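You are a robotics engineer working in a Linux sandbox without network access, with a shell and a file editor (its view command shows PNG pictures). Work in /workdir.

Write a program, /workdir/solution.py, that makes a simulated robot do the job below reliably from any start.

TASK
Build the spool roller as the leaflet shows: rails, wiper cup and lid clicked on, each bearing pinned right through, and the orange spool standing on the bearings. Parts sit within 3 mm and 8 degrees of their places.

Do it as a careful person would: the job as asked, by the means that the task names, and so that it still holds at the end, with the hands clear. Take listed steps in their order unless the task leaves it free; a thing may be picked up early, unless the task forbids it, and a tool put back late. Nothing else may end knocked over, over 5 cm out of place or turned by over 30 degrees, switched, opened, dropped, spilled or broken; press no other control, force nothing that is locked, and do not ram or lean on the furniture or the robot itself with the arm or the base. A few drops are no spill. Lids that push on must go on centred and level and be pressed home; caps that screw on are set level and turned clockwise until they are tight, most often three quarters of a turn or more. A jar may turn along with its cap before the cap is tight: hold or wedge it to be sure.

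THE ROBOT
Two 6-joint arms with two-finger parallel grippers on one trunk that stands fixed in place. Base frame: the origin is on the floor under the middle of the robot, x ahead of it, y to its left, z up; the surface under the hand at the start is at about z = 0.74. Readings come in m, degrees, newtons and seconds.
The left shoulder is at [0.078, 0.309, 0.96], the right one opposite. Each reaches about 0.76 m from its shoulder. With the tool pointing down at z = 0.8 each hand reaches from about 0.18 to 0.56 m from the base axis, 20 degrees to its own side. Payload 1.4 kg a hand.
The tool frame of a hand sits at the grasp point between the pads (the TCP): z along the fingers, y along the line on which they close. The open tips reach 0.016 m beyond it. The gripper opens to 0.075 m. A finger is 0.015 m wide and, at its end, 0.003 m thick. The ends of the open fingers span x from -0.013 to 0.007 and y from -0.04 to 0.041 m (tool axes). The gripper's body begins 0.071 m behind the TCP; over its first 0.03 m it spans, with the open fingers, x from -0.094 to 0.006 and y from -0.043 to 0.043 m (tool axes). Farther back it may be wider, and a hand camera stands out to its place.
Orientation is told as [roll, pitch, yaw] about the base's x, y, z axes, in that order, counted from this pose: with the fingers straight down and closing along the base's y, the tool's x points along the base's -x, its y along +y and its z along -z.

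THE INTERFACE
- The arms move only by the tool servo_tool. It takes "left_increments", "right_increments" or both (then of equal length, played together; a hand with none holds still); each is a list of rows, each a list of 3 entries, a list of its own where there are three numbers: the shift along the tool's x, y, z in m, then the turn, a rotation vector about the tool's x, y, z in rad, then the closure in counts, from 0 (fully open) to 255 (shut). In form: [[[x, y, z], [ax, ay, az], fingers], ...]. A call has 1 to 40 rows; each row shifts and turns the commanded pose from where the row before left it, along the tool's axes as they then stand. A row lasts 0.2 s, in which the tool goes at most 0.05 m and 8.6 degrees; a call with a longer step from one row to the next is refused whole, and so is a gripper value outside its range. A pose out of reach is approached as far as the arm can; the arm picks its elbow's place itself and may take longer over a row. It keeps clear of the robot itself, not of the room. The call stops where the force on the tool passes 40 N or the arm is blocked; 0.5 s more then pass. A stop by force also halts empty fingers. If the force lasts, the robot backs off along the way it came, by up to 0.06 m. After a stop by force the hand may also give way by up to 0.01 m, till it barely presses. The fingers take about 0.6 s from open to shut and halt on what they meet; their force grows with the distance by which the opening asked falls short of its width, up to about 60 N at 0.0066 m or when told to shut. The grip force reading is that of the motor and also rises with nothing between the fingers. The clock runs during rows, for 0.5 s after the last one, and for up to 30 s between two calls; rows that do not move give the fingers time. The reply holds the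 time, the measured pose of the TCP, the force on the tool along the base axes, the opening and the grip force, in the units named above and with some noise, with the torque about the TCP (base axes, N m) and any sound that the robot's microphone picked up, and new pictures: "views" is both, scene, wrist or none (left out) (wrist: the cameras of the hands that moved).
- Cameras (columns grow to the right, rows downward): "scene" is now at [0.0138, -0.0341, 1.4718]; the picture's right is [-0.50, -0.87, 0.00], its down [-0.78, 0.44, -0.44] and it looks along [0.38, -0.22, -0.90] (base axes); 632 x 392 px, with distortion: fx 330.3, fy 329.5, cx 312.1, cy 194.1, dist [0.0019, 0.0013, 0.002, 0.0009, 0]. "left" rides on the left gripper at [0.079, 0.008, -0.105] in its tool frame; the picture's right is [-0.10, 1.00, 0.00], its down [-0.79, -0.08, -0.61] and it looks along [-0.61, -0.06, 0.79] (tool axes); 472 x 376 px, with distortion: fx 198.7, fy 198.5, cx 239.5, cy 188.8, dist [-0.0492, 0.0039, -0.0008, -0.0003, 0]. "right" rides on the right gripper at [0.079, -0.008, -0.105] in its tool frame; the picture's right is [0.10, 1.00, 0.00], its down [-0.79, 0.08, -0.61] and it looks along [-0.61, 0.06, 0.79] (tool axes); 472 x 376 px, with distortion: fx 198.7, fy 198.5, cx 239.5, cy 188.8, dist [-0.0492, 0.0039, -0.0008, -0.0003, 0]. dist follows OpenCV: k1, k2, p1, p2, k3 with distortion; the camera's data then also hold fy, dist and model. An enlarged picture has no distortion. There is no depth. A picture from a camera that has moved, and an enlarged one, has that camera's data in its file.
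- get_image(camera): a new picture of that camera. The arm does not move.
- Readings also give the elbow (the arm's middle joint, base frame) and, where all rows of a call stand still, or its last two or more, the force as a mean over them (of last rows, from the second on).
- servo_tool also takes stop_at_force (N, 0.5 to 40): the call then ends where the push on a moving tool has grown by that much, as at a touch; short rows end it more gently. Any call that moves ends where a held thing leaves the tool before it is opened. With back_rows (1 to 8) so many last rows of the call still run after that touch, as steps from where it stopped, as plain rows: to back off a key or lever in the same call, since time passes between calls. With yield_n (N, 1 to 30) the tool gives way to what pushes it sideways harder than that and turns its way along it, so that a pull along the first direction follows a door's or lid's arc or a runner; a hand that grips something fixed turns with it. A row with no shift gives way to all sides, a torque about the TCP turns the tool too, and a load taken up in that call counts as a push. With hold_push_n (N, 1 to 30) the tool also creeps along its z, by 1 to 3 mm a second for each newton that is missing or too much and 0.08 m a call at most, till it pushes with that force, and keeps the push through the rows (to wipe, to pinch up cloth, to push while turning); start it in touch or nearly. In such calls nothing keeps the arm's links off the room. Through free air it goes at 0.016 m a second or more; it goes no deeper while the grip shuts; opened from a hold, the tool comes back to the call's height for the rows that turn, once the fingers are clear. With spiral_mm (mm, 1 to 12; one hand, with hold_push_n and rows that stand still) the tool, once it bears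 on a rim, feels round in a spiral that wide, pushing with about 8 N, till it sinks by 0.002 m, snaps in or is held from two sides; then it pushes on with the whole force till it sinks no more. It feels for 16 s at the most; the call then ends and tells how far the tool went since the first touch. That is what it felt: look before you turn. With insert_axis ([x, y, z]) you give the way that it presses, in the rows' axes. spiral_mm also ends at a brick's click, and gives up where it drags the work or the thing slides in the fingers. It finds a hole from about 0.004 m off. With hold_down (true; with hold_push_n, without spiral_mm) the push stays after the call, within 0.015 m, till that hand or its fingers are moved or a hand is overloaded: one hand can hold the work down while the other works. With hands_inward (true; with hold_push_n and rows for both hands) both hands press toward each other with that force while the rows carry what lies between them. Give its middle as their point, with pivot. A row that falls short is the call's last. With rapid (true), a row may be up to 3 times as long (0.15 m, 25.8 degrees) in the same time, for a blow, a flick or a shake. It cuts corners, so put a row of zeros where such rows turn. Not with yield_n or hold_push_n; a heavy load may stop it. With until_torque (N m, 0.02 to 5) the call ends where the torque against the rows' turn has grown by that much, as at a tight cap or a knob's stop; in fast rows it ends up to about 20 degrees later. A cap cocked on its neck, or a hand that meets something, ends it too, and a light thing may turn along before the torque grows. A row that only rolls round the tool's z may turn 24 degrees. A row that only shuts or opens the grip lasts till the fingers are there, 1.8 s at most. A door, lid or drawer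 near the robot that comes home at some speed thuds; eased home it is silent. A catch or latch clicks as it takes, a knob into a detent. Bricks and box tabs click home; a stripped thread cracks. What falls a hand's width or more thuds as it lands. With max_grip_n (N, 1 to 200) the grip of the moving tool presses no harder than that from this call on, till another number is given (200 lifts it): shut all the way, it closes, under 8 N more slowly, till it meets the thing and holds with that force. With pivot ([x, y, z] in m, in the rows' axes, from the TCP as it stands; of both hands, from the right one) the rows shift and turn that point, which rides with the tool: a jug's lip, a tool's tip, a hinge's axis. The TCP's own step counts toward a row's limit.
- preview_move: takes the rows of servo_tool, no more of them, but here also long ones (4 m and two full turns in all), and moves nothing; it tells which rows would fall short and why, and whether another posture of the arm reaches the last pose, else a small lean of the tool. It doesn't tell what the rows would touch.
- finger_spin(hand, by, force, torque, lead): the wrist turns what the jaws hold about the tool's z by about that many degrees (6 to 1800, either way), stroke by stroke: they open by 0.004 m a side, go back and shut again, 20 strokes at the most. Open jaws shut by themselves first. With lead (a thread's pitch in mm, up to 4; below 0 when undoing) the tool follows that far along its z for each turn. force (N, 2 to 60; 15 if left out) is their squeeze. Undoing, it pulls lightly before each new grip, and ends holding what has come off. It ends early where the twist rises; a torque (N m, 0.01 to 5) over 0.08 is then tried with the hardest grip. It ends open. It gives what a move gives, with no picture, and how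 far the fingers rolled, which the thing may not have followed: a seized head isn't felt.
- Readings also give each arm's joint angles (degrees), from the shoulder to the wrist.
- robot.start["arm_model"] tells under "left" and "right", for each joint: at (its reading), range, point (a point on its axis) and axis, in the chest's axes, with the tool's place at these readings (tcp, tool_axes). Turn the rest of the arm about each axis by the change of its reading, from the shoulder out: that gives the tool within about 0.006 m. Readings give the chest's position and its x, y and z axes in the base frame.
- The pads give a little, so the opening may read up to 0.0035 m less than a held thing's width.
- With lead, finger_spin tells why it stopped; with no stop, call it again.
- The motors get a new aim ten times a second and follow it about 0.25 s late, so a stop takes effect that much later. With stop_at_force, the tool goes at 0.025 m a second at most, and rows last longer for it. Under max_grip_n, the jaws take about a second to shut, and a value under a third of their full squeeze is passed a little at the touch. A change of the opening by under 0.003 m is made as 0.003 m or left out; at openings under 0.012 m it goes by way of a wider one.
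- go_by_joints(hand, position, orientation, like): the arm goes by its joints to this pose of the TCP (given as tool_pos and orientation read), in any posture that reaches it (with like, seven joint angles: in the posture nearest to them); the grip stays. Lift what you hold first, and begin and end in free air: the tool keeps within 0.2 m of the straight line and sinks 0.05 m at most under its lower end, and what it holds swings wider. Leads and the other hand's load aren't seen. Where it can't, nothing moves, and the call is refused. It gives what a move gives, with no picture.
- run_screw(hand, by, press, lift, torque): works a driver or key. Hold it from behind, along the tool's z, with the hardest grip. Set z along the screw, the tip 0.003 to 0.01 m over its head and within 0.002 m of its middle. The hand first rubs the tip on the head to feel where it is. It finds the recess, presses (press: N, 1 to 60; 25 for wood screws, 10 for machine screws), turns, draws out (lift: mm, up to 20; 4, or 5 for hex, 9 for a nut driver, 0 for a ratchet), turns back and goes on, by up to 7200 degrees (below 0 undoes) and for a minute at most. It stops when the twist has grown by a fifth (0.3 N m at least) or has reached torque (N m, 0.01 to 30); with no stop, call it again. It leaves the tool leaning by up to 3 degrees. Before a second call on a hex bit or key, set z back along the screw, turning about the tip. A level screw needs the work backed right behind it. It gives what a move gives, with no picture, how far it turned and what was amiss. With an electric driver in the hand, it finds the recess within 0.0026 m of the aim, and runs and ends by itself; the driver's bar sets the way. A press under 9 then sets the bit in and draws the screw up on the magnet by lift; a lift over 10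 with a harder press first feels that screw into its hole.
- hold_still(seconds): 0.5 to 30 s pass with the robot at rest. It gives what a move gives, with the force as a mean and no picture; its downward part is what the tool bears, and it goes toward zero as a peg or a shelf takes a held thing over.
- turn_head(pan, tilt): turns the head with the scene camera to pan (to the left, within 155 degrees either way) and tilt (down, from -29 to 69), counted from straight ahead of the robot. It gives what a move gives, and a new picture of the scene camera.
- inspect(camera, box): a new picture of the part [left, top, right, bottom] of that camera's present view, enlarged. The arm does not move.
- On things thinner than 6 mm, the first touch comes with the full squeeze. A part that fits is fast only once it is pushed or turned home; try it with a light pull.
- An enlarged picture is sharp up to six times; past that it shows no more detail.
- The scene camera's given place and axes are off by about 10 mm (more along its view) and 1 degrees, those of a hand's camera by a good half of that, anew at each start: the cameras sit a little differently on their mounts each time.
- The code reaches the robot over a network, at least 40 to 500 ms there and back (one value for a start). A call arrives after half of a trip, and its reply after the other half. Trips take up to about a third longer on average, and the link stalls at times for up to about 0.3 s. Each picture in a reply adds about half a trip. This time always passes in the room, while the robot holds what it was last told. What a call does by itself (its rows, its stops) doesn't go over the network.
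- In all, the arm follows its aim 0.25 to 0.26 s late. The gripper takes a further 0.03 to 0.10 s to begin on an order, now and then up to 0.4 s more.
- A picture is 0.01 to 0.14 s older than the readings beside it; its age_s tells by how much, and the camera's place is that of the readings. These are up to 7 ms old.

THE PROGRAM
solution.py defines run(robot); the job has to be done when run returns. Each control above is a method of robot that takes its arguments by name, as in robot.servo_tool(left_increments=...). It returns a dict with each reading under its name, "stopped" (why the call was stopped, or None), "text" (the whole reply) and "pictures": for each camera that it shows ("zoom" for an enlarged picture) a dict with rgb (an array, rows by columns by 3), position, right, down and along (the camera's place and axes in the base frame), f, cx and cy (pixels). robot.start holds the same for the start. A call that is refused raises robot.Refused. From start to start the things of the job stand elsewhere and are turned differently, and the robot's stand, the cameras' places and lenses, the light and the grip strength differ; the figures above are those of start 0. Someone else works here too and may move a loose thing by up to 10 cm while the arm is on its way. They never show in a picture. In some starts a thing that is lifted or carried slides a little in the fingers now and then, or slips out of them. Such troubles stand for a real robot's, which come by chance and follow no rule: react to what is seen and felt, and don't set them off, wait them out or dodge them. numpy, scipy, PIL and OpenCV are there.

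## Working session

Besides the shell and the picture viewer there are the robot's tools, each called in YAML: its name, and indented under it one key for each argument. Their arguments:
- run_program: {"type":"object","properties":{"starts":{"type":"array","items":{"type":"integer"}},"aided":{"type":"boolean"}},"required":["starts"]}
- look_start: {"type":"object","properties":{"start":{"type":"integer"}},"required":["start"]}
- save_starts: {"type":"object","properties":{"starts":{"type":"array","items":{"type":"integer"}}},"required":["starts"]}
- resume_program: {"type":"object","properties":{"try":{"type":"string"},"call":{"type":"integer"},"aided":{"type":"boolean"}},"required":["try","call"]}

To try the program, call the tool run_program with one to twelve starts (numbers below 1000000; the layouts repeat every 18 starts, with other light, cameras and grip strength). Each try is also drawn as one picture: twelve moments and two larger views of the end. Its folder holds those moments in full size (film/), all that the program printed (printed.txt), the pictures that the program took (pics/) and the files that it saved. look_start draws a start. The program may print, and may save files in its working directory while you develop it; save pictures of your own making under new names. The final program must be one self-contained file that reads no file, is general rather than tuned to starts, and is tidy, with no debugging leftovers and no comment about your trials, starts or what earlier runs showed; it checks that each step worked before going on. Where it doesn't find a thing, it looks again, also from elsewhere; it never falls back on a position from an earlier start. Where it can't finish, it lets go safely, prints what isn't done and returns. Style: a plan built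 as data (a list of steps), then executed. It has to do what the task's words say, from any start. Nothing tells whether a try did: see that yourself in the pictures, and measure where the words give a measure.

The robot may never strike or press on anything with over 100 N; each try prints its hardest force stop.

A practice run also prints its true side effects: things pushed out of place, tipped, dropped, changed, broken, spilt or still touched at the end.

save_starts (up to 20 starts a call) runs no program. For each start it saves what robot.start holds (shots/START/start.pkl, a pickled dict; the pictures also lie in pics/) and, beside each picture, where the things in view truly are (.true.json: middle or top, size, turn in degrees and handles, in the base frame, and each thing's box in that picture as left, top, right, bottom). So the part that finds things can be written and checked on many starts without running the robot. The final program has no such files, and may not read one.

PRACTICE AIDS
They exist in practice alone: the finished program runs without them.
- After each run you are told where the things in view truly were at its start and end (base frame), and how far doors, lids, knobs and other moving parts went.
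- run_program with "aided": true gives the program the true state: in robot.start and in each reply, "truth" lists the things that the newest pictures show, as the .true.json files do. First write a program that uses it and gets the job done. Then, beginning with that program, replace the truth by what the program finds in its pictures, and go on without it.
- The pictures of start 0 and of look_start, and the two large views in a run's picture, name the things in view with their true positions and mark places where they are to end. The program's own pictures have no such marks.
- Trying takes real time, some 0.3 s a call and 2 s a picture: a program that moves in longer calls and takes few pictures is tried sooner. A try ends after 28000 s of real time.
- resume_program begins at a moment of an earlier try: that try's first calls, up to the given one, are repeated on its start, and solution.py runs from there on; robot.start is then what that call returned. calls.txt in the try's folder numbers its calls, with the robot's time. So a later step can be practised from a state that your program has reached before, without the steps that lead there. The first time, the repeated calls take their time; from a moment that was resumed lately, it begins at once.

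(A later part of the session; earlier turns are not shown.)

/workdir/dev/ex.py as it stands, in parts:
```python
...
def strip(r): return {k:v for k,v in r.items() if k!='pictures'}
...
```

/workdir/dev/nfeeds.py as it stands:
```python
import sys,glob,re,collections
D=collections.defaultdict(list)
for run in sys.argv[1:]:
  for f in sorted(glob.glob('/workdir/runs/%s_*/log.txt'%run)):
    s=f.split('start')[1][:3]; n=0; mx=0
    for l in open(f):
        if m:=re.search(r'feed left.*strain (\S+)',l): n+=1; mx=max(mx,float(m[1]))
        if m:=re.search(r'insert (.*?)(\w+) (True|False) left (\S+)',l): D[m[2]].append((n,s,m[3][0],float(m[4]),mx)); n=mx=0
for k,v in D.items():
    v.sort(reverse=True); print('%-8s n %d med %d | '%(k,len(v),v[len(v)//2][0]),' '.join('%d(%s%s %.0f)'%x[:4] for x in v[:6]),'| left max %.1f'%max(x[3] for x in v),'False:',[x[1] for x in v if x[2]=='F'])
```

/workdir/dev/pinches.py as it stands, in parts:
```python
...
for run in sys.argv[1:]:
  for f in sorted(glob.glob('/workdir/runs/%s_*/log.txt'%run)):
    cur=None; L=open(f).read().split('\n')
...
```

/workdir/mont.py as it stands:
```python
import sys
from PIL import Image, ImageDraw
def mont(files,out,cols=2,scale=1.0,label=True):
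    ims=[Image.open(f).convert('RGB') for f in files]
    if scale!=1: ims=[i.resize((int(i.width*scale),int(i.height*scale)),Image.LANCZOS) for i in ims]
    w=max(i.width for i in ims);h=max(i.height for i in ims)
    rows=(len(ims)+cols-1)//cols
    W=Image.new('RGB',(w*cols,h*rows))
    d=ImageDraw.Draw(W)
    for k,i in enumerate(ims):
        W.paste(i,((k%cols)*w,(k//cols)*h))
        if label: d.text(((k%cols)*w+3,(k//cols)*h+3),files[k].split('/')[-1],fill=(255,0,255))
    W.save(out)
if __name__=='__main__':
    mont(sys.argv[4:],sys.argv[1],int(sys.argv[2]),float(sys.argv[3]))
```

run_program:
  starts: [288,289,290,291,292,293,295,296,298,299,301,305]

```text
start 288: the program ran to its end; ended at 923 s after 618 calls; force stops 0; side effects: none; picture: runs/035_start288/film.png
truly, at the start (base frame, m): ball bearing middle [0.385, 0.04, 0.758], turned 0.0 degrees; white axle pin middle [0.403, 0.11, 0.759], turned 0.0 degrees; ball bearing middle [0.449, 0.04, 0.758], turned 0.0 degrees; white axle pin middle [0.451, 0.11, 0.759], turned 180.0 degrees; ball bearing middle [0.513, 0.04, 0.758], turned 0.0 degrees; white axle pin middle [0.499, 0.11, 0.759], turned 180.0 degrees; ball bearing middle [0.577, 0.04, 0.758], turned 0.0 degrees; white axle pin middle [0.547, 0.11, 0.759], turned 0.0 degrees; yellow felt plug middle [0.287, 0.056, 0.753], turned 147.0 degrees; orange filament spool middle [0.495, -0.35, 0.816], turned -85.0 degrees; blue rail middle [0.417, -0.205, 0.758], turned -95.0 degrees; blue rail middle [0.486, -0.28, 0.758], turned -68.0 degrees; green wiper cup middle [0.329, -0.106, 0.754], turned -105.0 degrees; green wiper lid middle [0.303, -0.193, 0.752], turned -178.0 degrees; blue whistle middle [0.407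, 0.363, 0.748], turned -10.0 degrees; white toy box right lid wing middle [0.388, 0.557, 0.741], turned to 0.0 degrees (shut 90.0, open 0.0)
truly, at the end (base frame, m): ball bearing middle [0.547, -0.09, 0.778], turned 0.0 degrees; white axle pin middle [0.547, -0.085, 0.779], turned -180.0 degrees; ball bearing middle [0.462, -0.089, 0.778], turned -180.0 degrees; white axle pin middle [0.463, -0.085, 0.779], turned -180.0 degrees; ball bearing middle [0.547, -0.13, 0.778], turned -1.0 degrees; white axle pin middle [0.547, -0.135, 0.779], turned -180.0 degrees; ball bearing middle [0.462, -0.13, 0.778], turned -180.0 degrees; white axle pin middle [0.463, -0.135, 0.779], turned -180.0 degrees; yellow felt plug middle [0.411, -0.111, 0.777], turned 122.0 degrees; orange filament spool middle [0.505, -0.109, 0.852], turned 0.0 degrees; blue rail middle [0.505, -0.089, 0.77], turned -90.0 degrees; blue rail middle [0.505, -0.13, 0.77], turned -90.0 degrees; green wiper cup middle [0.411, -0.11, 0.766], turned 180.0 degrees; green wiper lid middle [0.411, -0.11, 0.786], turned -173.0 degrees; blue whistle middle [0.407, 0.363, 0.748], turned -10.0 degrees; white toy box right lid wing middle [0.388, 0.557, 0.741], turned to 0.0 degrees (shut 90.0, open 0.0)
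truly, parts that move: white toy box right lid wing turns from 90 (shut) to 0 (open) degrees: 0 at the start, 0 to 0 on the way, 0 at the end
The spool roller is built.

start 289: the program ran to its end; ended at 853 s after 575 calls; force stops 0; side effects: none; picture: runs/035_start289/film.png
truly, at the start (base frame, m): ball bearing middle [0.385, 0.09, 0.758], turned 0.0 degrees; white axle pin middle [0.403, 0.16, 0.759], turned 0.0 degrees; ball bearing middle [0.449, 0.09, 0.758], turned 0.0 degrees; white axle pin middle [0.451, 0.16, 0.759], turned 180.0 degrees; ball bearing middle [0.513, 0.09, 0.758], turned 0.0 degrees; white axle pin middle [0.499, 0.16, 0.759], turned 180.0 degrees; ball bearing middle [0.577, 0.09, 0.758], turned 0.0 degrees; white axle pin middle [0.547, 0.16, 0.759], turned 0.0 degrees; yellow felt plug middle [0.31, -0.06, 0.753], turned 156.0 degrees; orange filament spool middle [0.495, -0.3, 0.816], turned -85.0 degrees; blue rail middle [0.437, -0.138, 0.758], turned -89.0 degrees; blue rail middle [0.523, -0.222, 0.758], turned -119.0 degrees; green wiper cup middle [0.306, 0.064, 0.754], turned -14.0 degrees; green wiper lid middle [0.292, -0.133, 0.752], turned -29.0 degrees; roller base middle [0.482, -0.06, 0.75], turned -90.0 degrees; blue whistle middle [0.407, 0.413, 0.748], turned -10.0 degrees
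truly, at the end (base frame, m): ball bearing middle [0.547, -0.04, 0.778], turned 0.0 degrees; white axle pin middle [0.547, -0.034, 0.779], turned 180.0 degrees; ball bearing middle [0.462, -0.04, 0.778], turned -2.0 degrees; white axle pin middle [0.463, -0.034, 0.779], turned 179.0 degrees; ball bearing middle [0.547, -0.081, 0.778], turned -1.0 degrees; white axle pin middle [0.547, -0.086, 0.779], turned 179.0 degrees; ball bearing middle [0.463, -0.08, 0.778], turned -166.0 degrees; white axle pin middle [0.463, -0.084, 0.779], turned 179.0 degrees; yellow felt plug middle [0.411, -0.06, 0.777], turned 145.0 degrees; orange filament spool middle [0.505, -0.059, 0.852], turned -1.0 degrees; blue rail middle [0.505, -0.04, 0.77], turned -91.0 degrees; blue rail middle [0.505, -0.081, 0.77], turned -91.0 degrees; green wiper cup middle [0.411, -0.059, 0.766], turned -1.0 degrees; green wiper lid middle [0.411, -0.059, 0.786], turned -40.0 degrees; blue whistle middle [0.407, 0.413, 0.748], turned -10.0 degrees; white toy box right lid wing middle [0.388, 0.607, 0.741], turned to 0.0 degrees (shut 90.0, open 0.0)
truly, parts that move: white toy box right lid wing turns from 90 (shut) to 0 (open) degrees: 0 at the start, 0 to 0 on the way, 0 at the end
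The spool roller is built.

start 290: the program ran to its end; ended at 1026 s after 652 calls; force stops 0; side effects: none; picture: runs/035_start290/film.png
truly, at the start (base frame, m): ball bearing middle [0.435, 0.09, 0.758], turned 0.0 degrees; white axle pin middle [0.453, 0.16, 0.759], turned 0.0 degrees; ball bearing middle [0.499, 0.09, 0.758], turned 0.0 degrees; white axle pin middle [0.501, 0.16, 0.759], turned 180.0 degrees; ball bearing middle [0.563, 0.09, 0.758], turned 0.0 degrees; white axle pin middle [0.549, 0.16, 0.759], turned 180.0 degrees; ball bearing middle [0.627, 0.09, 0.758], turned 0.0 degrees; white axle pin middle [0.597, 0.16, 0.759], turned 0.0 degrees; yellow felt plug middle [0.621, 0.031, 0.753], turned 33.0 degrees; orange filament spool middle [0.545, -0.3, 0.816], turned -85.0 degrees; blue rail middle [0.454, -0.135, 0.758], turned -99.0 degrees; blue rail middle [0.578, -0.233, 0.758], turned -98.0 degrees; green wiper cup middle [0.38, -0.031, 0.754], turned -29.0 degrees; green wiper lid middle [0.348, -0.174, 0.752], turned 180.0 degrees; roller base middle [0.532, -0.06, 0.75], turned -90.0 degrees; blue whistle middle [0.457, 0.413, 0.748], turned -10.0 degrees
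truly, at the end (base frame, m): ball bearing middle [0.597, -0.04, 0.778], turned -1.0 degrees; white axle pin middle [0.597, -0.035, 0.779], turned 180.0 degrees; ball bearing middle [0.513, -0.04, 0.778], turned 179.0 degrees; white axle pin middle [0.513, -0.035, 0.779], turned 180.0 degrees; ball bearing middle [0.597, -0.081, 0.778], turned 0.0 degrees; white axle pin middle [0.597, -0.086, 0.779], turned 180.0 degrees; ball bearing middle [0.513, -0.081, 0.778], turned 179.0 degrees; white axle pin middle [0.513, -0.086, 0.779], turned -180.0 degrees; yellow felt plug middle [0.462, -0.06, 0.777], turned 17.0 degrees; orange filament spool middle [0.555, -0.06, 0.852], turned 0.0 degrees; blue rail middle [0.555, -0.04, 0.77], turned -90.0 degrees; blue rail middle [0.555, -0.081, 0.77], turned -90.0 degrees; green wiper cup middle [0.461, -0.061, 0.766], turned 0.0 degrees; green wiper lid middle [0.461, -0.061, 0.786], turned -175.0 degrees; blue whistle middle [0.457, 0.413, 0.748], turned -10.0 degrees; white toy box right lid wing middle [0.438, 0.607, 0.741], turned to 0.0 degrees (shut 90.0, open 0.0)
truly, parts that move: white toy box right lid wing turns from 90 (shut) to 0 (open) degrees: 0 at the start, 0 to 0 on the way, 0 at the end
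The spool roller is built.

start 291: the program ran to its end; ended at 1034 s after 552 calls; force stops 0; side effects: none; picture: runs/035_start291/film.png
truly, at the start (base frame, m): ball bearing middle [0.435, 0.09, 0.758], turned 0.0 degrees; white axle pin middle [0.453, 0.16, 0.759], turned 0.0 degrees; ball bearing middle [0.499, 0.09, 0.758], turned 0.0 degrees; white axle pin middle [0.501, 0.16, 0.759], turned 180.0 degrees; ball bearing middle [0.563, 0.09, 0.758], turned 0.0 degrees; white axle pin middle [0.549, 0.16, 0.759], turned 180.0 degrees; ball bearing middle [0.627, 0.09, 0.758], turned 0.0 degrees; white axle pin middle [0.597, 0.16, 0.759], turned 0.0 degrees; yellow felt plug middle [0.369, -0.111, 0.753], turned 140.0 degrees; orange filament spool middle [0.545, -0.3, 0.816], turned -85.0 degrees; blue rail middle [0.488, -0.133, 0.758], turned -96.0 degrees; blue rail middle [0.465, -0.209, 0.758], turned -110.0 degrees; green wiper cup middle [0.339, 0.054, 0.754], turned 82.0 degrees; green wiper lid middle [0.427, 0.007, 0.752], turned 1.0 degrees; roller base middle [0.532, -0.06, 0.75], turned -90.0 degrees; blue whistle middle [0.457, 0.413, 0.748], turned -10.0 degrees
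truly, at the end (base frame, m): ball bearing middle [0.598, -0.04, 0.778], turned -2.0 degrees; white axle pin middle [0.598, -0.035, 0.779], turned 180.0 degrees; ball bearing middle [0.513, -0.04, 0.778], turned 0.0 degrees; white axle pin middle [0.513, -0.035, 0.779], turned 180.0 degrees; ball bearing middle [0.598, -0.081, 0.778], turned -177.0 degrees; white axle pin middle [0.598, -0.086, 0.779], turned 180.0 degrees; ball bearing middle [0.513, -0.08, 0.778], turned 178.0 degrees; white axle pin middle [0.513, -0.086, 0.779], turned 180.0 degrees; yellow felt plug middle [0.461, -0.06, 0.777], turned 143.0 degrees; orange filament spool middle [0.555, -0.06, 0.852], turned 0.0 degrees; blue rail middle [0.555, -0.04, 0.77], turned -90.0 degrees; blue rail middle [0.555, -0.081, 0.77], turned -90.0 degrees; green wiper cup middle [0.461, -0.06, 0.766], turned 90.0 degrees; green wiper lid middle [0.461, -0.06, 0.786], turned -9.0 degrees; blue whistle middle [0.457, 0.413, 0.748], turned -10.0 degrees; white toy box right lid wing middle [0.438, 0.607, 0.741], turned to 0.0 degrees (shut 90.0, open 0.0)
truly, parts that move: white toy box right lid wing turns from 90 (shut) to 0 (open) degrees: 0 at the start, 0 to 0 on the way, 0 at the end
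The spool roller is built.

start 292: the program ran to its end; ended at 1075 s after 628 calls; force stops 0; side effects: none; picture: runs/035_start292/film.png
truly, at the start (base frame, m): ball bearing middle [0.435, 0.19, 0.758], turned 0.0 degrees; white axle pin middle [0.453, 0.26, 0.759], turned 0.0 degrees; ball bearing middle [0.499, 0.19, 0.758], turned 0.0 degrees; white axle pin middle [0.501, 0.26, 0.759], turned 180.0 degrees; ball bearing middle [0.563, 0.19, 0.758], turned 0.0 degrees; white axle pin middle [0.549, 0.26, 0.759], turned 180.0 degrees; ball bearing middle [0.627, 0.19, 0.758], turned 0.0 degrees; white axle pin middle [0.597, 0.26, 0.759], turned 0.0 degrees; yellow felt plug middle [0.378, 0.146, 0.753], turned -63.0 degrees; orange filament spool middle [0.545, -0.2, 0.816], turned -85.0 degrees; blue rail middle [0.55, -0.042, 0.758], turned -73.0 degrees; blue rail middle [0.497, -0.131, 0.758], turned -76.0 degrees; green wiper cup middle [0.392, 0.244, 0.754], turned -120.0 degrees; green wiper lid middle [0.384, -0.008, 0.752], turned -90.0 degrees; roller base middle [0.532, 0.04, 0.75], turned -90.0 degrees; blue whistle middle [0.457, 0.513, 0.748], turned -10.0 degrees
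truly, at the end (base frame, m): ball bearing middle [0.597, 0.061, 0.778], turned -179.0 degrees; white axle pin middle [0.597, 0.065, 0.779], turned -180.0 degrees; ball bearing middle [0.513, 0.059, 0.778], turned 0.0 degrees; white axle pin middle [0.513, 0.064, 0.779], turned -180.0 degrees; ball bearing middle [0.597, 0.019, 0.778], turned 1.0 degrees; white axle pin middle [0.597, 0.014, 0.779], turned -180.0 degrees; ball bearing middle [0.513, 0.018, 0.778], turned -170.0 degrees; white axle pin middle [0.513, 0.014, 0.779], turned -180.0 degrees; yellow felt plug middle [0.461, 0.04, 0.777], turned -70.0 degrees; orange filament spool middle [0.555, 0.041, 0.852], turned 0.0 degrees; blue rail middle [0.555, 0.06, 0.77], turned -90.0 degrees; blue rail middle [0.555, 0.019, 0.77], turned -90.0 degrees; green wiper cup middle [0.461, 0.039, 0.766], turned -180.0 degrees; green wiper lid middle [0.461, 0.039, 0.786], turned -80.0 degrees; blue whistle middle [0.457, 0.513, 0.748], turned -10.0 degrees; yellow boat middle [0.567, 0.52, 0.75], turned 8.0 degrees
right rail: the rail is not where it was
The spool roller is built.

start 293: the program ran to its end; ended at 1170 s after 658 calls; force stops 0; side effects: none; picture: runs/035_start293/film.png
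truly, at the start (base frame, m): ball bearing middle [0.285, 0.14, 0.758], turned 0.0 degrees; white axle pin middle [0.303, 0.21, 0.759], turned 0.0 degrees; ball bearing middle [0.349, 0.14, 0.758], turned 0.0 degrees; white axle pin middle [0.351, 0.21, 0.759], turned 180.0 degrees; ball bearing middle [0.413, 0.14, 0.758], turned 0.0 degrees; white axle pin middle [0.399, 0.21, 0.759], turned 180.0 degrees; ball bearing middle [0.477, 0.14, 0.758], turned 0.0 degrees; white axle pin middle [0.447, 0.21, 0.759], turned 0.0 degrees; yellow felt plug middle [0.442, 0.271, 0.753], turned -69.0 degrees; orange filament spool middle [0.395, -0.25, 0.816], turned -85.0 degrees; blue rail middle [0.375, -0.108, 0.758], turned -97.0 degrees; blue rail middle [0.287, -0.175, 0.758], turned -107.0 degrees; green wiper cup middle [0.232, 0.207, 0.754], turned 17.0 degrees; green wiper lid middle [0.195, -0.059, 0.752], turned -1.0 degrees; roller base middle [0.382, -0.01, 0.75], turned -90.0 degrees; blue whistle middle [0.307, 0.463, 0.748], turned -10.0 degrees
truly, at the end (base frame, m): ball bearing middle [0.447, -0.031, 0.778], turned 0.0 degrees; white axle pin middle [0.448, 0.015, 0.779], turned -180.0 degrees; ball bearing middle [0.448, 0.01, 0.778], turned 0.0 degrees; white axle pin middle [0.363, 0.015, 0.779], turned 180.0 degrees; ball bearing middle [0.363, 0.01, 0.778], turned 174.0 degrees; white axle pin middle [0.447, -0.036, 0.779], turned -180.0 degrees; ball bearing middle [0.363, -0.031, 0.778], turned 175.0 degrees; white axle pin middle [0.363, -0.036, 0.779], turned 0.0 degrees; yellow felt plug middle [0.311, -0.009, 0.777], turned -113.0 degrees; orange filament spool middle [0.405, -0.011, 0.852], turned 2.0 degrees; blue rail middle [0.405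, 0.01, 0.77], turned -90.0 degrees; blue rail middle [0.405, -0.031, 0.77], turned -90.0 degrees; green wiper cup middle [0.311, -0.01, 0.766], turned 0.0 degrees; green wiper lid middle [0.311, -0.01, 0.786], turned 18.0 degrees; blue whistle middle [0.307, 0.463, 0.748], turned -10.0 degrees; yellow boat middle [0.417, 0.47, 0.75], turned 8.0 degrees
The spool roller is built.

start 295: the program ran to its end; ended at 930 s after 558 calls; force stops 0; side effects: none; picture: runs/035_start295/film.png
truly, at the start (base frame, m): ball bearing middle [0.435, 0.19, 0.758], turned 0.0 degrees; white axle pin middle [0.453, 0.26, 0.759], turned 0.0 degrees; ball bearing middle [0.499, 0.19, 0.758], turned 0.0 degrees; white axle pin middle [0.501, 0.26, 0.759], turned 180.0 degrees; ball bearing middle [0.563, 0.19, 0.758], turned 0.0 degrees; white axle pin middle [0.549, 0.26, 0.759], turned 180.0 degrees; ball bearing middle [0.627, 0.19, 0.758], turned 0.0 degrees; white axle pin middle [0.597, 0.26, 0.759], turned 0.0 degrees; yellow felt plug middle [0.39, 0.031, 0.753], turned -112.0 degrees; orange filament spool middle [0.545, -0.2, 0.816], turned -85.0 degrees; blue rail middle [0.427, -0.056, 0.758], turned -100.0 degrees; blue rail middle [0.588, -0.06, 0.758], turned -88.0 degrees; green wiper cup middle [0.456, 0.132, 0.754], turned 102.0 degrees; green wiper lid middle [0.391, 0.147, 0.752], turned -22.0 degrees; blue whistle middle [0.457, 0.513, 0.748], turned -10.0 degrees; roller base middle [0.532, 0.04, 0.75], turned -90.0 degrees
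truly, at the end (base frame, m): ball bearing middle [0.598, 0.06, 0.778], turned 0.0 degrees; white axle pin middle [0.597, 0.065, 0.779], turned -180.0 degrees; ball bearing middle [0.513, 0.059, 0.778], turned -1.0 degrees; white axle pin middle [0.513, 0.064, 0.779], turned -180.0 degrees; ball bearing middle [0.598, 0.019, 0.778], turned 0.0 degrees; white axle pin middle [0.597, 0.014, 0.779], turned 180.0 degrees; ball bearing middle [0.513, 0.018, 0.778], turned -175.0 degrees; white axle pin middle [0.513, 0.014, 0.779], turned -180.0 degrees; yellow felt plug middle [0.461, 0.039, 0.777], turned -107.0 degrees; orange filament spool middle [0.555, 0.039, 0.852], turned 0.0 degrees; blue rail middle [0.555, 0.06, 0.77], turned -90.0 degrees; blue rail middle [0.555, 0.019, 0.77], turned -90.0 degrees; green wiper cup middle [0.461, 0.039, 0.766], turned 90.0 degrees; green wiper lid middle [0.461, 0.039, 0.786], turned -33.0 degrees; blue whistle middle [0.457, 0.513, 0.748], turned -10.0 degrees; yellow boat middle [0.567, 0.52, 0.75], turned 8.0 degrees
The spool roller is built.

start 296: the program ran to its end; ended at 936 s after 559 calls; force stops 0; side effects: none; picture: runs/035_start296/film.png
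truly, at the start (base frame, m): ball bearing middle [0.335, 0.14, 0.758], turned 0.0 degrees; white axle pin middle [0.353, 0.21, 0.759], turned 0.0 degrees; ball bearing middle [0.399, 0.14, 0.758], turned 0.0 degrees; white axle pin middle [0.401, 0.21, 0.759], turned 180.0 degrees; ball bearing middle [0.463, 0.14, 0.758], turned 0.0 degrees; white axle pin middle [0.449, 0.21, 0.759], turned 180.0 degrees; ball bearing middle [0.527, 0.14, 0.758], turned 0.0 degrees; white axle pin middle [0.497, 0.21, 0.759], turned 0.0 degrees; yellow felt plug middle [0.368, 0.337, 0.753], turned -152.0 degrees; orange filament spool middle [0.445, -0.25, 0.816], turned -85.0 degrees; blue rail middle [0.392, -0.076, 0.758], turned -86.0 degrees; blue rail middle [0.369, -0.164, 0.758], turned -121.0 degrees; green wiper cup middle [0.27, 0.038, 0.754], turned 143.0 degrees; green wiper lid middle [0.264, -0.122, 0.752], turned 132.0 degrees; roller base middle [0.432, -0.01, 0.75], turned -90.0 degrees; blue whistle middle [0.357, 0.463, 0.748], turned -10.0 degrees
truly, at the end (base frame, m): ball bearing middle [0.412, 0.01, 0.778], turned 0.0 degrees; white axle pin middle [0.497, 0.015, 0.779], turned -180.0 degrees; ball bearing middle [0.497, 0.01, 0.778], turned 0.0 degrees; white axle pin middle [0.413, 0.015, 0.779], turned 180.0 degrees; ball bearing middle [0.497, -0.031, 0.778], turned 0.0 degrees; white axle pin middle [0.497, -0.036, 0.779], turned -180.0 degrees; ball bearing middle [0.412, -0.031, 0.778], turned -177.0 degrees; white axle pin middle [0.413, -0.036, 0.779], turned 0.0 degrees; yellow felt plug middle [0.361, -0.01, 0.777], turned 158.0 degrees; orange filament spool middle [0.455, -0.009, 0.852], turned 1.0 degrees; blue rail middle [0.455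, 0.01, 0.77], turned -90.0 degrees; blue rail middle [0.455, -0.031, 0.77], turned -90.0 degrees; green wiper cup middle [0.361, -0.011, 0.766], turned 90.0 degrees; green wiper lid middle [0.361, -0.011, 0.786], turned 112.0 degrees; blue whistle middle [0.357, 0.463, 0.748], turned -10.0 degrees; yellow boat middle [0.467, 0.47, 0.75], turned 8.0 degrees
The spool roller is built.

start 298: the program ran to its end; ended at 983 s after 609 calls; force stops 0; side effects: none; picture: runs/035_start298/film.png
truly, at the start (base frame, m): ball bearing middle [0.435, 0.09, 0.758], turned 0.0 degrees; white axle pin middle [0.453, 0.16, 0.759], turned 0.0 degrees; ball bearing middle [0.499, 0.09, 0.758], turned 0.0 degrees; white axle pin middle [0.501, 0.16, 0.759], turned 180.0 degrees; ball bearing middle [0.563, 0.09, 0.758], turned 0.0 degrees; white axle pin middle [0.549, 0.16, 0.759], turned 180.0 degrees; ball bearing middle [0.627, 0.09, 0.758], turned 0.0 degrees; white axle pin middle [0.597, 0.16, 0.759], turned 0.0 degrees; yellow felt plug middle [0.396, -0.22, 0.753], turned 106.0 degrees; orange filament spool middle [0.545, -0.3, 0.816], turned -85.0 degrees; blue rail middle [0.46, -0.149, 0.75], turned 72.0 degrees; blue rail middle [0.533, -0.236, 0.758], turned -95.0 degrees; green wiper cup middle [0.436, 0.035, 0.754], turned -105.0 degrees; green wiper lid middle [0.333, -0.091, 0.752], turned 36.0 degrees; roller base middle [0.532, -0.06, 0.75], turned -90.0 degrees; blue whistle middle [0.457, 0.413, 0.748], turned -10.0 degrees
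truly, at the end (base frame, m): ball bearing middle [0.598, -0.041, 0.778], turned -1.0 degrees; white axle pin middle [0.597, -0.036, 0.779], turned 179.0 degrees; ball bearing middle [0.513, -0.04, 0.778], turned -1.0 degrees; white axle pin middle [0.513, -0.035, 0.779], turned 179.0 degrees; ball bearing middle [0.598, -0.081, 0.778], turned -1.0 degrees; white axle pin middle [0.597, -0.086, 0.779], turned -180.0 degrees; ball bearing middle [0.513, -0.081, 0.778], turned -178.0 degrees; white axle pin middle [0.513, -0.086, 0.779], turned 180.0 degrees; yellow felt plug middle [0.46, -0.061, 0.777], turned 131.0 degrees; orange filament spool middle [0.555, -0.061, 0.852], turned 0.0 degrees; blue rail middle [0.555, -0.081, 0.77], turned 90.0 degrees; blue rail middle [0.555, -0.04, 0.77], turned -91.0 degrees; green wiper cup middle [0.461, -0.061, 0.766], turned -90.0 degrees; green wiper lid middle [0.461, -0.061, 0.786], turned 36.0 degrees; blue whistle middle [0.457, 0.413, 0.748], turned -10.0 degrees; white toy box right lid wing middle [0.438, 0.607, 0.741], turned to 0.0 degrees (shut 90.0, open 0.0)
truly, parts that move: white toy box right lid wing turns from 90 (shut) to 0 (open) degrees: 0 at the start, 0 to 0 on the way, 0 at the end
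The spool roller is built.

start 299: the program ran to its end; ended at 968 s after 607 calls; force stops 0; side effects: none; picture: runs/035_start299/film.png
truly, at the start (base frame, m): ball bearing middle [0.285, 0.09, 0.758], turned 0.0 degrees; white axle pin middle [0.303, 0.16, 0.759], turned 0.0 degrees; ball bearing middle [0.349, 0.09, 0.758], turned 0.0 degrees; white axle pin middle [0.351, 0.16, 0.759], turned 180.0 degrees; ball bearing middle [0.413, 0.09, 0.758], turned 0.0 degrees; white axle pin middle [0.399, 0.16, 0.759], turned 180.0 degrees; ball bearing middle [0.477, 0.09, 0.758], turned 0.0 degrees; white axle pin middle [0.447, 0.16, 0.759], turned 0.0 degrees; yellow felt plug middle [0.459, 0.058, 0.753], turned 3.0 degrees; orange filament spool middle [0.395, -0.3, 0.816], turned -85.0 degrees; blue rail middle [0.414, -0.149, 0.758], turned -73.0 degrees; blue rail middle [0.269, -0.155, 0.758], turned -77.0 degrees; green wiper cup middle [0.261, 0.015, 0.754], turned -27.0 degrees; green wiper lid middle [0.195, -0.026, 0.752], turned -36.0 degrees; roller base middle [0.382, -0.06, 0.75], turned -90.0 degrees; blue whistle middle [0.307, 0.413, 0.748], turned -10.0 degrees
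truly, at the end (base frame, m): ball bearing middle [0.447, -0.041, 0.778], turned 0.0 degrees; white axle pin middle [0.447, -0.036, 0.779], turned 180.0 degrees; ball bearing middle [0.363, -0.041, 0.778], turned -1.0 degrees; white axle pin middle [0.363, -0.034, 0.779], turned 180.0 degrees; ball bearing middle [0.448, -0.082, 0.778], turned -1.0 degrees; white axle pin middle [0.447, -0.087, 0.779], turned -1.0 degrees; ball bearing middle [0.363, -0.08, 0.778], turned -1.0 degrees; white axle pin middle [0.363, -0.086, 0.779], turned 179.0 degrees; yellow felt plug middle [0.312, -0.061, 0.777], turned -20.0 degrees; orange filament spool middle [0.405, -0.06, 0.852], turned 2.0 degrees; blue rail middle [0.405, -0.04, 0.77], turned -90.0 degrees; blue rail middle [0.405, -0.081, 0.77], turned 89.0 degrees; green wiper cup middle [0.311, -0.061, 0.766], turned 0.0 degrees; green wiper lid middle [0.311, -0.061, 0.786], turned -19.0 degrees; blue whistle middle [0.307, 0.413, 0.748], turned -10.0 degrees; white toy box lid flap middle [0.39, 0.52, 0.741], turned to 0.0 degrees (shut 90.0, open 0.0)
truly, parts that move: white toy box lid flap turns from 90 (shut) to 0 (open) degrees: 0 at the start, 0 to 0 on the way, 0 at the end
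The spool roller is built.

start 301: the program ran to its end; ended at 1035 s after 647 calls; force stops 0; side effects: none; picture: runs/035_start301/film.png
truly, at the start (base frame, m): ball bearing middle [0.435, 0.19, 0.758], turned 0.0 degrees; white axle pin middle [0.453, 0.26, 0.759], turned 0.0 degrees; ball bearing middle [0.499, 0.19, 0.758], turned 0.0 degrees; white axle pin middle [0.501, 0.26, 0.759], turned 180.0 degrees; ball bearing middle [0.563, 0.19, 0.758], turned 0.0 degrees; white axle pin middle [0.549, 0.26, 0.759], turned 180.0 degrees; ball bearing middle [0.627, 0.19, 0.758], turned 0.0 degrees; white axle pin middle [0.597, 0.26, 0.759], turned 0.0 degrees; yellow felt plug middle [0.461, 0.396, 0.753], turned 1.0 degrees; orange filament spool middle [0.545, -0.2, 0.816], turned -85.0 degrees; blue rail middle [0.501, -0.031, 0.758], turned -91.0 degrees; blue rail middle [0.527, -0.113, 0.758], turned -100.0 degrees; green wiper cup middle [0.405, 0.141, 0.754], turned -118.0 degrees; green wiper lid middle [0.422, -0.106, 0.752], turned -61.0 degrees; roller base middle [0.532, 0.04, 0.75], turned -90.0 degrees; blue whistle middle [0.457, 0.513, 0.748], turned -10.0 degrees
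truly, at the end (base frame, m): ball bearing middle [0.597, 0.061, 0.778], turned 0.0 degrees; white axle pin middle [0.597, 0.066, 0.779], turned -180.0 degrees; ball bearing middle [0.512, 0.06, 0.778], turned 0.0 degrees; white axle pin middle [0.512, 0.065, 0.779], turned -180.0 degrees; ball bearing middle [0.597, 0.02, 0.778], turned -179.0 degrees; white axle pin middle [0.597, 0.015, 0.779], turned -179.0 degrees; ball bearing middle [0.513, 0.019, 0.778], turned -173.0 degrees; white axle pin middle [0.513, 0.014, 0.779], turned -179.0 degrees; yellow felt plug middle [0.461, 0.039, 0.777], turned -46.0 degrees; orange filament spool middle [0.555, 0.041, 0.852], turned 1.0 degrees; blue rail middle [0.555, 0.06, 0.77], turned -90.0 degrees; blue rail middle [0.555, 0.019, 0.77], turned -89.0 degrees; green wiper cup middle [0.461, 0.04, 0.766], turned -90.0 degrees; green wiper lid middle [0.461, 0.04, 0.786], turned -58.0 degrees; blue whistle middle [0.457, 0.513, 0.748], turned -10.0 degrees; yellow boat middle [0.567, 0.52, 0.75], turned 8.0 degrees
far right pin: the pin has left the fingers
wiper lid: the lid is not where it was
The spool roller is built.

start 305: the program ran to its end; ended at 985 s after 617 calls; force stops 0; side effects: none; picture: runs/035_start305/film.png
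truly, at the start (base frame, m): ball bearing middle [0.385, 0.14, 0.758], turned 0.0 degrees; white axle pin middle [0.403, 0.21, 0.759], turned 0.0 degrees; ball bearing middle [0.449, 0.14, 0.758], turned 0.0 degrees; white axle pin middle [0.451, 0.21, 0.759], turned 180.0 degrees; ball bearing middle [0.513, 0.14, 0.758], turned 0.0 degrees; white axle pin middle [0.499, 0.21, 0.759], turned 180.0 degrees; ball bearing middle [0.577, 0.14, 0.758], turned 0.0 degrees; white axle pin middle [0.547, 0.21, 0.759], turned 0.0 degrees; yellow felt plug middle [0.614, -0.025, 0.753], turned -84.0 degrees; orange filament spool middle [0.495, -0.25, 0.816], turned -85.0 degrees; blue rail middle [0.462, -0.09, 0.758], turned -89.0 degrees; blue rail middle [0.533, -0.167, 0.758], turned -69.0 degrees; green wiper cup middle [0.415, 0.085, 0.754], turned 33.0 degrees; green wiper lid middle [0.316, 0.058, 0.752], turned 136.0 degrees; roller base middle [0.482, -0.01, 0.75], turned -90.0 degrees; blue whistle middle [0.407, 0.463, 0.748], turned -10.0 degrees
truly, at the end (base frame, m): ball bearing middle [0.547, 0.01, 0.778], turned 0.0 degrees; white axle pin middle [0.547, 0.015, 0.779], turned -180.0 degrees; ball bearing middle [0.463, 0.009, 0.778], turned 0.0 degrees; white axle pin middle [0.463, 0.015, 0.779], turned -180.0 degrees; ball bearing middle [0.548, -0.031, 0.778], turned 1.0 degrees; white axle pin middle [0.548, -0.035, 0.779], turned -179.0 degrees; ball bearing middle [0.463, -0.032, 0.778], turned 1.0 degrees; white axle pin middle [0.463, -0.037, 0.779], turned -179.0 degrees; orange filament spool middle [0.505, -0.011, 0.852], turned 1.0 degrees; blue rail middle [0.505, 0.01, 0.77], turned -90.0 degrees; blue rail middle [0.505, -0.031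, 0.77], turned -89.0 degrees; green wiper cup middle [0.411, -0.011, 0.766], turned 0.0 degrees; green wiper lid middle [0.411, -0.011, 0.786], turned 94.0 degrees; blue whistle middle [0.407, 0.463, 0.748], turned -10.0 degrees; white toy box right lid wing middle [0.388, 0.657, 0.741], turned to 0.0 degrees (shut 90.0, open 0.0); yellow boat middle [0.517, 0.47, 0.75], turned 8.0 degrees
truly, parts that move: white toy box right lid wing turns from 90 (shut) to 0 (open) degrees: 0 at the start, 0 to 0 on the way, 0 at the end
wiper lid: the lid is not where it was
The spool roller is built.
```

```bash
cd /workdir && grep -E "TROUBLE|END|press again|held up|heard.*(pop|thud)|blocked|short" runs/035_*/log.txt | sed 's/runs\/035_start//; s/\/log.txt//' | cut -c1-220; python3 dev/pinches.py 035 | tail -30
```

```text
288:END 0 left; t 922.8 calls 618 cpu 62 strains [2.85 5.58 7.24 8.71]
289:END 0 left; t 852.8 calls 575 cpu 61 strains [2.66 4.71 6.32 8.22]
290:END 0 left; t 1026.1 calls 652 cpu 62 strains [2.61 5.29 7.52 9.67]
291:END 0 left; t 1034.2 calls 552 cpu 61 strains [3.12 5.82 7.8  8.16]
292:   !! 121.6 stopped in row 2 (right hand): the arm was blocked; the commanded pose is now the measured one ['stopped in row 2 (right hand): the arm was blocked; the commanded pose is now the measured one']
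292:  press again left rail True
292:TROUBLE right rail the rail is not where it was
292:   held up [ 3.91 -1.14 11.63]
292:END 0 left; t 1075.0 calls 628 cpu 76 strains [ 4.14  6.31  9.17 12.32]
293:   held up [ -6.2    1.76 -17.53]
293:END 0 left; t 1169.9 calls 658 cpu 120 strains [ 2.69  4.84  7.27 18.67]
295:   !! 195.6 stopped in row 2 (right hand): the arm was blocked; the commanded pose is now the measured one ['heard: snap', 'stopped in row 2 (right hand): the arm was blocked; the commanded pose is now the measured o
295:END 0 left; t 930.1 calls 558 cpu 65 strains [3.28 6.61 9.29 9.71]
296:   !! 403.2 None ['heard: pop']
296:END 0 left; t 935.8 calls 559 cpu 65 strains [2.84 5.1  7.87 8.17]
298:   !! 236.9 stopped in row 2 (right hand): the arm was blocked; the commanded pose is now the measured one ['stopped in row 2 (right hand): the arm was blocked; the commanded pose is now the measured one']
298:  press again right rail True
298:END 0 left; t 983.3 calls 609 cpu 69 strains [2.89 5.41 8.28 8.78]
299:   !! 884.7 None ['heard: pop']
299:   held up [ -4.49  -0.64 -13.55]
299:END 0 left; t 967.8 calls 607 cpu 86 strains [ 2.84  5.38  7.54 14.29]
301:TROUBLE far right pin the pin has left the fingers
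301:   !! 635.5 None ['heard: pop']
301:TROUBLE wiper lid the lid is not where it was
301:END 0 left; t 1035.4 calls 647 cpu 71 strains [2.99 5.49 8.16 9.32]
305:   held up [  4.65   6.07 -14.06]
305:TROUBLE wiper lid the lid is not where it was
305:END 0 left; t 985.4 calls 617 cpu 69 strains [ 2.89  5.    7.36 16.  ]
292 r far right  out 10.0 last gap 32.0/32.3 x  2.4  ylag  1.2  z  3.4 (dz  0.0) after  0.3 
292 r near right out  8.9 last gap 32.0/32.0 x  0.9  ylag  1.4  z  3.7 (dz -0.2) after  0.2 
293 l far left   out  8.1 last gap 32.4/32.4 x  1.3  ylag -0.4  z  0.6 (dz  0.2) after  0.2 
293 l near left  out  7.9 last gap 32.4/32.4 x  0.5  ylag -0.2  z -0.4 (dz  0.0) after -0.0 
293 r far right  out  8.9 last gap 32.0/32.4 x  2.0  ylag  0.5  z -0.2 (dz  0.4) after  0.3 
293 r near right out  5.7 last gap 33.5/33.5 x -0.5  ylag -0.2  z -0.9 (dz  0.1) after  0.9 
295 l far left   out  7.5 last gap 33.3/33.3 x  1.6  ylag  1.2  z  0.1 (dz  0.4) after  0.2 
295 l near left  out  7.2 last gap 32.7/32.7 x  1.7  ylag -0.8  z -0.3 (dz  0.7) after  0.3 
295 r far right  out 10.0 last gap 32.7/32.7 x -1.4  ylag  1.1  z -1.2 (dz -0.4) after  0.3 
295 r near right out  9.0 last gap 31.8/32.1 x  1.4  ylag -0.3  z  1.0 (dz -0.1) after  0.3 
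296 l far left   out  8.4 last gap 32.5/32.5 x  1.1  ylag -0.2  z  0.2 (dz  0.0) after  0.2 POP 4/4
296 l near left  out  8.9 last gap 32.2/32.2 x -0.5  ylag -0.2  z  0.5 (dz  0.1) after  0.3 
296 r far right  out 10.7 last gap 32.2/32.2 x  2.5  ylag  1.1  z  2.9 (dz -0.2) after -0.1 
296 r near right out  7.3 last gap 32.5/32.5 x  0.8  ylag  0.3  z -0.6 (dz  0.3) after  0.3 
298 l far left   out  9.4 last gap 32.8/32.8 x  1.6  ylag  0.4  z  2.6 (dz  0.1) after -0.1 
298 l near left  out  9.6 last gap 32.8/32.8 x  2.8  ylag  0.7  z  1.3 (dz  0.6) after  1.0 
298 r far right  out  8.2 last gap 32.5/32.5 x  0.2  ylag  0.3  z  0.4 (dz -0.1) after  0.2 
298 r near right out 10.4 last gap 32.5/32.5 x  1.6  ylag -0.4  z  0.3 (dz  0.2) after  0.3 
299 l far left   out  6.3 last gap 33.0/33.0 x  2.5  ylag -0.3  z  0.0 (dz  0.2) after  0.4 
299 l near left  out  6.0 last gap 34.3/34.3 x -0.6  ylag -0.6  z -1.9 (dz  0.3) after  1.3 
299 r far right  out  9.8 last gap 32.1/32.1 x  0.7  ylag  0.6  z -0.6 (dz  0.0) after  0.4 
299 r near right out  6.7 last gap 32.3/32.3 x -1.6  ylag -0.4  z -0.5 (dz  0.3) after -0.1 
301 l far left   out  5.7 last gap 32.6/32.6 x  1.4  ylag  1.7  z  1.9 (dz  0.2) after  0.1 
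301 l near left  out 10.6 last gap 32.2/32.2 x  2.7  ylag -0.5  z  0.8 (dz  0.0) after -0.0 
301 r far right  out  9.4 last gap 32.6/32.6 x  1.3  ylag  0.4  z  0.4 (dz  0.0) after  0.2 POP 5/4
301 r near right out  9.8 last gap 32.2/32.2 x  1.0  ylag -0.3  z  1.1 (dz  0.1) after  0.4 
305 l far left   out 10.0 last gap 32.6/32.6 x  0.1  ylag  0.5  z  2.0 (dz  0.1) after  0.2 
305 l near left  out  9.2 last gap 31.8/32.0 x  1.8  ylag -0.7  z  2.0 (dz -0.5) after  0.2 
305 r far right  out  9.2 last gap 32.8/32.8 x -0.5  ylag  1.4  z  0.6 (dz -0.0) after -0.1 
305 r near right out 10.0 last gap 31.8/32.2 x  0.9  ylag  0.4  z  0.5 (dz  0.0) after  0.5 
```

```bash
cd /workdir && python3 dev/nfeeds.py 035; grep -E "lifted" runs/035_*/log.txt | awk '{print}' | python3 -c "
import sys,re
for l in sys.stdin:
    v=[float(x) for x in re.findall(r'-?\d+\.\d*', l.split('lifted')[1])]
    if max(map(abs,v))>3: print(l.strip()[10:])
"; grep -E "seated\? felt" runs/035_start305/log.txt
```

```text
rail     n 24 med 7 |  38(301T 1) 26(295T -0) 10(305T -0) 10(298T 0) 10(296T 1) 9(293T 1) | left max 1.6 False: []
bearing  n 48 med 7 |  28(288T 16) 22(305T 13) 17(292T 14) 11(301T 15) 11(301T 14) 10(290T 14) | left max 18.4 False: []
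pin      n 48 med 14 |  40(290T 11) 26(290T 10) 26(288T 10) 19(305T 10) 17(305T 9) 17(301T 9) | left max 11.3 False: []
cup      n 13 med 8 |  53(293F 10) 42(289T 2) 10(301T -0) 10(298T 1) 10(296T 2) 8(299T 2) | left max 10.2 False: ['293']
plug     n 12 med 8 |  20(299T 4) 12(291T 4) 10(290T 6) 9(295T 3) 9(289T 2) 9(288T 4) | left max 6.2 False: []
lid      n 12 med 12 |  51(290T 0) 16(301T 3) 14(296T 0) 14(292T -1) 14(288T 0) 12(305T -0) | left max 3.0 False: []
spool    n 12 med 10 |  13(305T -0) 13(290T -0) 12(295T -1) 12(289T 0) 11(299T 0) 11(296T 0) | left max 1.1 False: []
tart301/log.txt:  lifted lid [-1.11  0.    4.17]
  seated? felt plug match 0.00 [ 0.51 -0.25  0.61]
  seated? felt plug match 0.67 [ 0.46 -0.41  0.16]
```

```bash
cd /workdir && grep -n -B12 -A25 "heard: pop" runs/035_start299/log.txt | grep -vE "mat |learn|colour|settle" | cut -c1-170; grep -nE "heard|==" runs/035_start299/log.txt | cut -c1-100
```

```text
989-  lifted lid [0. 0. 0.]
990-   way rise (0, 60) spare 2.4 19
991-  view 84 right wiper lid t 879.1 call 540
994-   fit match 0.83 n 78 surprise 0.1 [ 0.34 -0.02 -0.35  0.   -0.49 -0.  ]
996-   fit match 0.85 n 117 surprise 0.1 [ 0.43 -0.05 -0.65  0.01 -0.54 -0.  ]
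1000-  set down lid [2.3  1.86 5.39]
1001:   !! 884.7 None ['heard: pop']
1002-   held up [ -4.49  -0.64 -13.55]
1003-   !! 886.3 None ['heard: snap']
1004-   route [np.int32(0), np.int32(11), 21] 2
1005-  plan right cost 0.0 [ 275.37 -154.11  752.  ] stop None
1006-   way rise (0, 0) spare 3.5 10
1007-  view 85 right wiper lid t 890.2 call 549
1010-   fit match 0.87 n 148 surprise 0.2 [ 0.05  0.71  0.06  0.08 -0.07 -0.  ]
1012-  pick look lid match 0.87 [0.05 0.71 0.06]
1016-  gripped gap 28.6 tilt 0
1017-  view 86 right wiper lid t 896.1 call 555
1018-   fit match 0.86 n 106 surprise 0.4 [-0.5  -0.03  0.59 -0.   -1.18  0.  ]
1020-   fit match 0.86 n 107 surprise 0.2 [-0.82 -0.03  1.08  0.   -1.25  0.  ]
1022-  lifted lid [-0.74  0.    0.58]
1023-   way rise (40, 40) spare 1.5 27
1024-  view 87 right wiper lid t 902.7 call 557
1:== left rail t 0 call 0
201:   !! 127.0 None ['heard: snap']
211:== right rail t 131.4 call 74
262:   !! 189.5 None ['heard: snap']
272:== far left bearing t 193.5 call 110
318:== near left bearing t 245.0 call 141
360:== far right bearing t 288.9 call 166
403:== near right bearing t 320.6 call 194
446:== far left pin t 354.3 call 223
524:== near left pin t 414.2 call 266
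601:== far right pin t 473.0 call 310
716:== near right pin t 580.8 call 379
825:== wiper cup t 697.9 call 445
889:   !! 759.0 None ['heard: snap']
899:== felt plug t 762.9 call 481
966:== wiper lid t 830.0 call 523
1001:   !! 884.7 None ['heard: pop']
1003:   !! 886.3 None ['heard: snap']
1051:   !! 915.1 None ['heard: snap']
1061:== spool t 919.1 call 575
```

```bash
cd /workdir && grep -n -B14 -A45 "has left the fingers" runs/035_start301/log.txt | grep -vE "mat |learn|colour|settle|stamp" | cut -c1-170
```

```text
663-  gripped gap 14.4 tilt 13
664-  view 53 left far right pin t 526.5 call 350
665-   fit match 0.75 n 38 surprise 0.2 [-0.34  0.02 -0.39  0.    0.53 -0.12]
667-   fit match 0.74 n 35 surprise 0.1 [-0.04  0.01 -0.71  0.    0.72 -0.18]
669-  lifted pin [-0.4   0.02 -0.23]
670-   way rise (40, 40) spare 2.0 32
671-   !! 532.2 stopped in row 22 (left hand): the held thing left the tool; the commanded pose is now the measured one ['stopped in row 22 (left hand): the held thing le
672:TROUBLE far right pin the pin has left the fingers
673-== far right pin t 532.2 call 351
674-   way rise (0, 0) spare 10.0 33
676-  head view 54
677-   fit match 0.75 n 1889 surprise 0.0 [-0.05  0.24  0.    0.   -0.    0.01]
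678-   fit match 0.90 n 846 surprise 1.0 [-1.7  -1.05 -0.04  0.11 -0.   -0.  ]
680-   fit match 0.91 n 846 surprise 0.7 [-0.94 -1.25 -0.03  0.11 -0.   -0.  ]
682-   fit match 0.47 n 210 surprise 0.1 [-0.92 -0.01 -0.    0.   -0.01 -0.  ]
684-   fit match 0.58 n 126 surprise 2.0 [-3.01  0.41 -0.01  0.    0.    4.54]
686-   fit match 0.71 n 96 surprise 0.1 [-0.67  0.   -0.    0.    0.    0.58]
688-   fit match 0.89 n 101 surprise 0.2 [-1.06  0.01 -0.   -0.   -0.01 -0.  ]
690-   fit match 0.40 n 124 surprise 0.5 [-1.77  0.33 -0.01  0.    0.   -0.31]
692-   fit match 0.70 n 125 surprise 0.2 [-1.02  0.44 -0.    0.   -0.01  0.  ]
694-   fit match 0.81 n 209 surprise 0.1 [-0.5  -0.5  -0.    0.01  0.   -0.  ]
696-   fit match 0.55 n 126 surprise 0.6 [-0.97 -0.8  -0.01  0.   -0.    3.68]
698-   fit match 0.88 n 96 surprise 0.1 [-0.83 -0.12 -0.    0.01 -0.01 -0.  ]
700-   fit match 0.74 n 100 surprise 0.0 [-0.44  0.01  0.    0.    0.02 -0.  ]
702-   fit match 0.50 n 125 surprise 1.2 [ 0.16 -0.21 -0.    0.   -0.   -6.64]
704-   fit match 0.76 n 124 surprise 0.1 [-0.81  0.14 -0.    0.    0.01 -0.  ]
706-   fit match 0.70 n 67 surprise 0.4 [-1.06 -1.1  -0.01 -0.   -0.   -0.  ]
708-   fit match 0.55 n 68 surprise 0.2 [-0.38 -1.02 -0.    0.   -0.    1.16]
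710-   fit match 0.31 n 83 surprise 1.0 [ 1.37 -1.63  0.01 -0.   -0.    2.92]
712-   fit match 0.65 n 80 surprise 0.3 [-0.95 -0.4  -0.01 -0.   -0.    2.24]
714-   fit match 0.83 n 82 surprise 0.1 [-0.92 -0.1  -0.   -0.   -0.    0.34]
716-  found spool [ 550.48 -196.67  815.96] 0.80 z [-0. -1. -0.]
717-  found lid [ 427.8  -102.42  752.  ] 0.90 z [-0.  0.  1.]
```

```bash
cd /workdir && sed -n 966,1003p runs/035_start299/log.txt | cut -c1-150; python3 mont.py /tmp/m.png 3 1 runs/035_start299/v/083.png runs/035_start299/v/084.png runs/035_start299/v/085.png; ls runs/035_start299/film; sed -n 716,745p runs/035_start301/log.txt | grep -vE "mat |learn|colour|settle|stamp|fit match"
```

```text
== wiper lid t 830.0 call 523
   no route 40
   route [np.int32(0), np.int32(160), np.int32(39), np.int32(149), 183] 47
  plan right cost 4.2 [180.98 -31.45 752.  ] stop [ 273.07 -155.97  740.  ]
   way rise (0, 0) spare 10.0 46
   way rise (60, 0) spare 1.5 49
  view 82 right wiper lid t 865.8 call 529
   mat 80 inl 0.89 sd [0.16 0.12 0.09] d [ 2.02  1.36 -1.35]
   learn right local [-2.21  0.28  1.15  0.19 -0.28  0.19]
   fit match 0.90 n 141 surprise 0.1 [-0.11 -0.04  0.11  0.05  0.03 -0.  ]
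   colour 0.67
  pick look lid match 0.90 [-0.11 -0.04  0.11]
   settle [-0.95  0.29  1.29]
   settle [0.99 1.18 3.17]
   settle [0.9  1.17 2.02]
   settle [0.59 1.46 1.44]
   settle [0.07 1.02 0.64]
  gripped gap 28.6 tilt 15
  view 83 right wiper lid t 874.2 call 538
   fit match 0.35 n 117 surprise 0.1 [ 0.01 -0.    0.14  0.01  0.69 -0.  ]
   colour 0.14
   fit match 0.35 n 78 surprise 0.0 [-0.38  0.01  0.89  0.01  0.41  0.  ]
   colour 0.15
  lifted lid [0. 0. 0.]
   way rise (0, 60) spare 2.4 19
  view 84 right wiper lid t 879.1 call 540
   mat 87 inl 0.98 sd [0.05 0.06 0.03] d [0.25 0.11 1.38]
   learn right local [-1.52  0.59 -0.06  0.   -0.18  0.18]
   fit match 0.83 n 78 surprise 0.1 [ 0.34 -0.02 -0.35  0.   -0.49 -0.  ]
   colour 0.76
   fit match 0.85 n 117 surprise 0.1 [ 0.43 -0.05 -0.65  0.01 -0.54 -0.  ]
   colour 0.76
   settle [2.35 1.41 1.93]
   settle [2.38 1.45 1.94]
  set down lid [2.3  1.86 5.39]
   !! 884.7 None ['heard: pop']
   held up [ -4.49  -0.64 -13.55]
   !! 886.3 None ['heard: snap']
00_0s.png
01_46s.png
02_82s.png
03_120s.png
04_163s.png
05_239s.png
06_298s.png
07_410s.png
08_520s.png
09_734s.png
10_863s.png
11_968s.png
  found spool [ 550.48 -196.67  815.96] 0.80 z [-0. -1. -0.]
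  found lid [ 427.8  -102.42  752.  ] 0.90 z [-0.  0.  1.]
  found cup [410.78 143.79 754.  ] 0.84 z [ 0. -0.  1.]
  found plug [466.9  399.16 752.49] 0.70 z [-0.  0.  1.]
  found pin [382.12 127.93 747.08] 0.82 z [ 0.64 -0.75 -0.16]
  found pin [603.56 263.44 758.99] 0.70 z [ 0.04 -1.    0.  ]
   route [np.int32(0), np.int32(8), 11] 10
   no route 5
  plan right cost 5.1 [382.12 127.93 747.08] stop None
   way rise (0, 0) spare 10.0 46
  view 55 right far right pin t 559.0 call 364
  pick look pin match 0.92 [-0.2  -0.06  0.01]
  gripped gap 14.8 tilt 6
  view 56 right far right pin t 570.0 call 375
  lifted pin [-1.22 -0.19 -1.26]
   way rise (70, 70) spare 1.5 43
```

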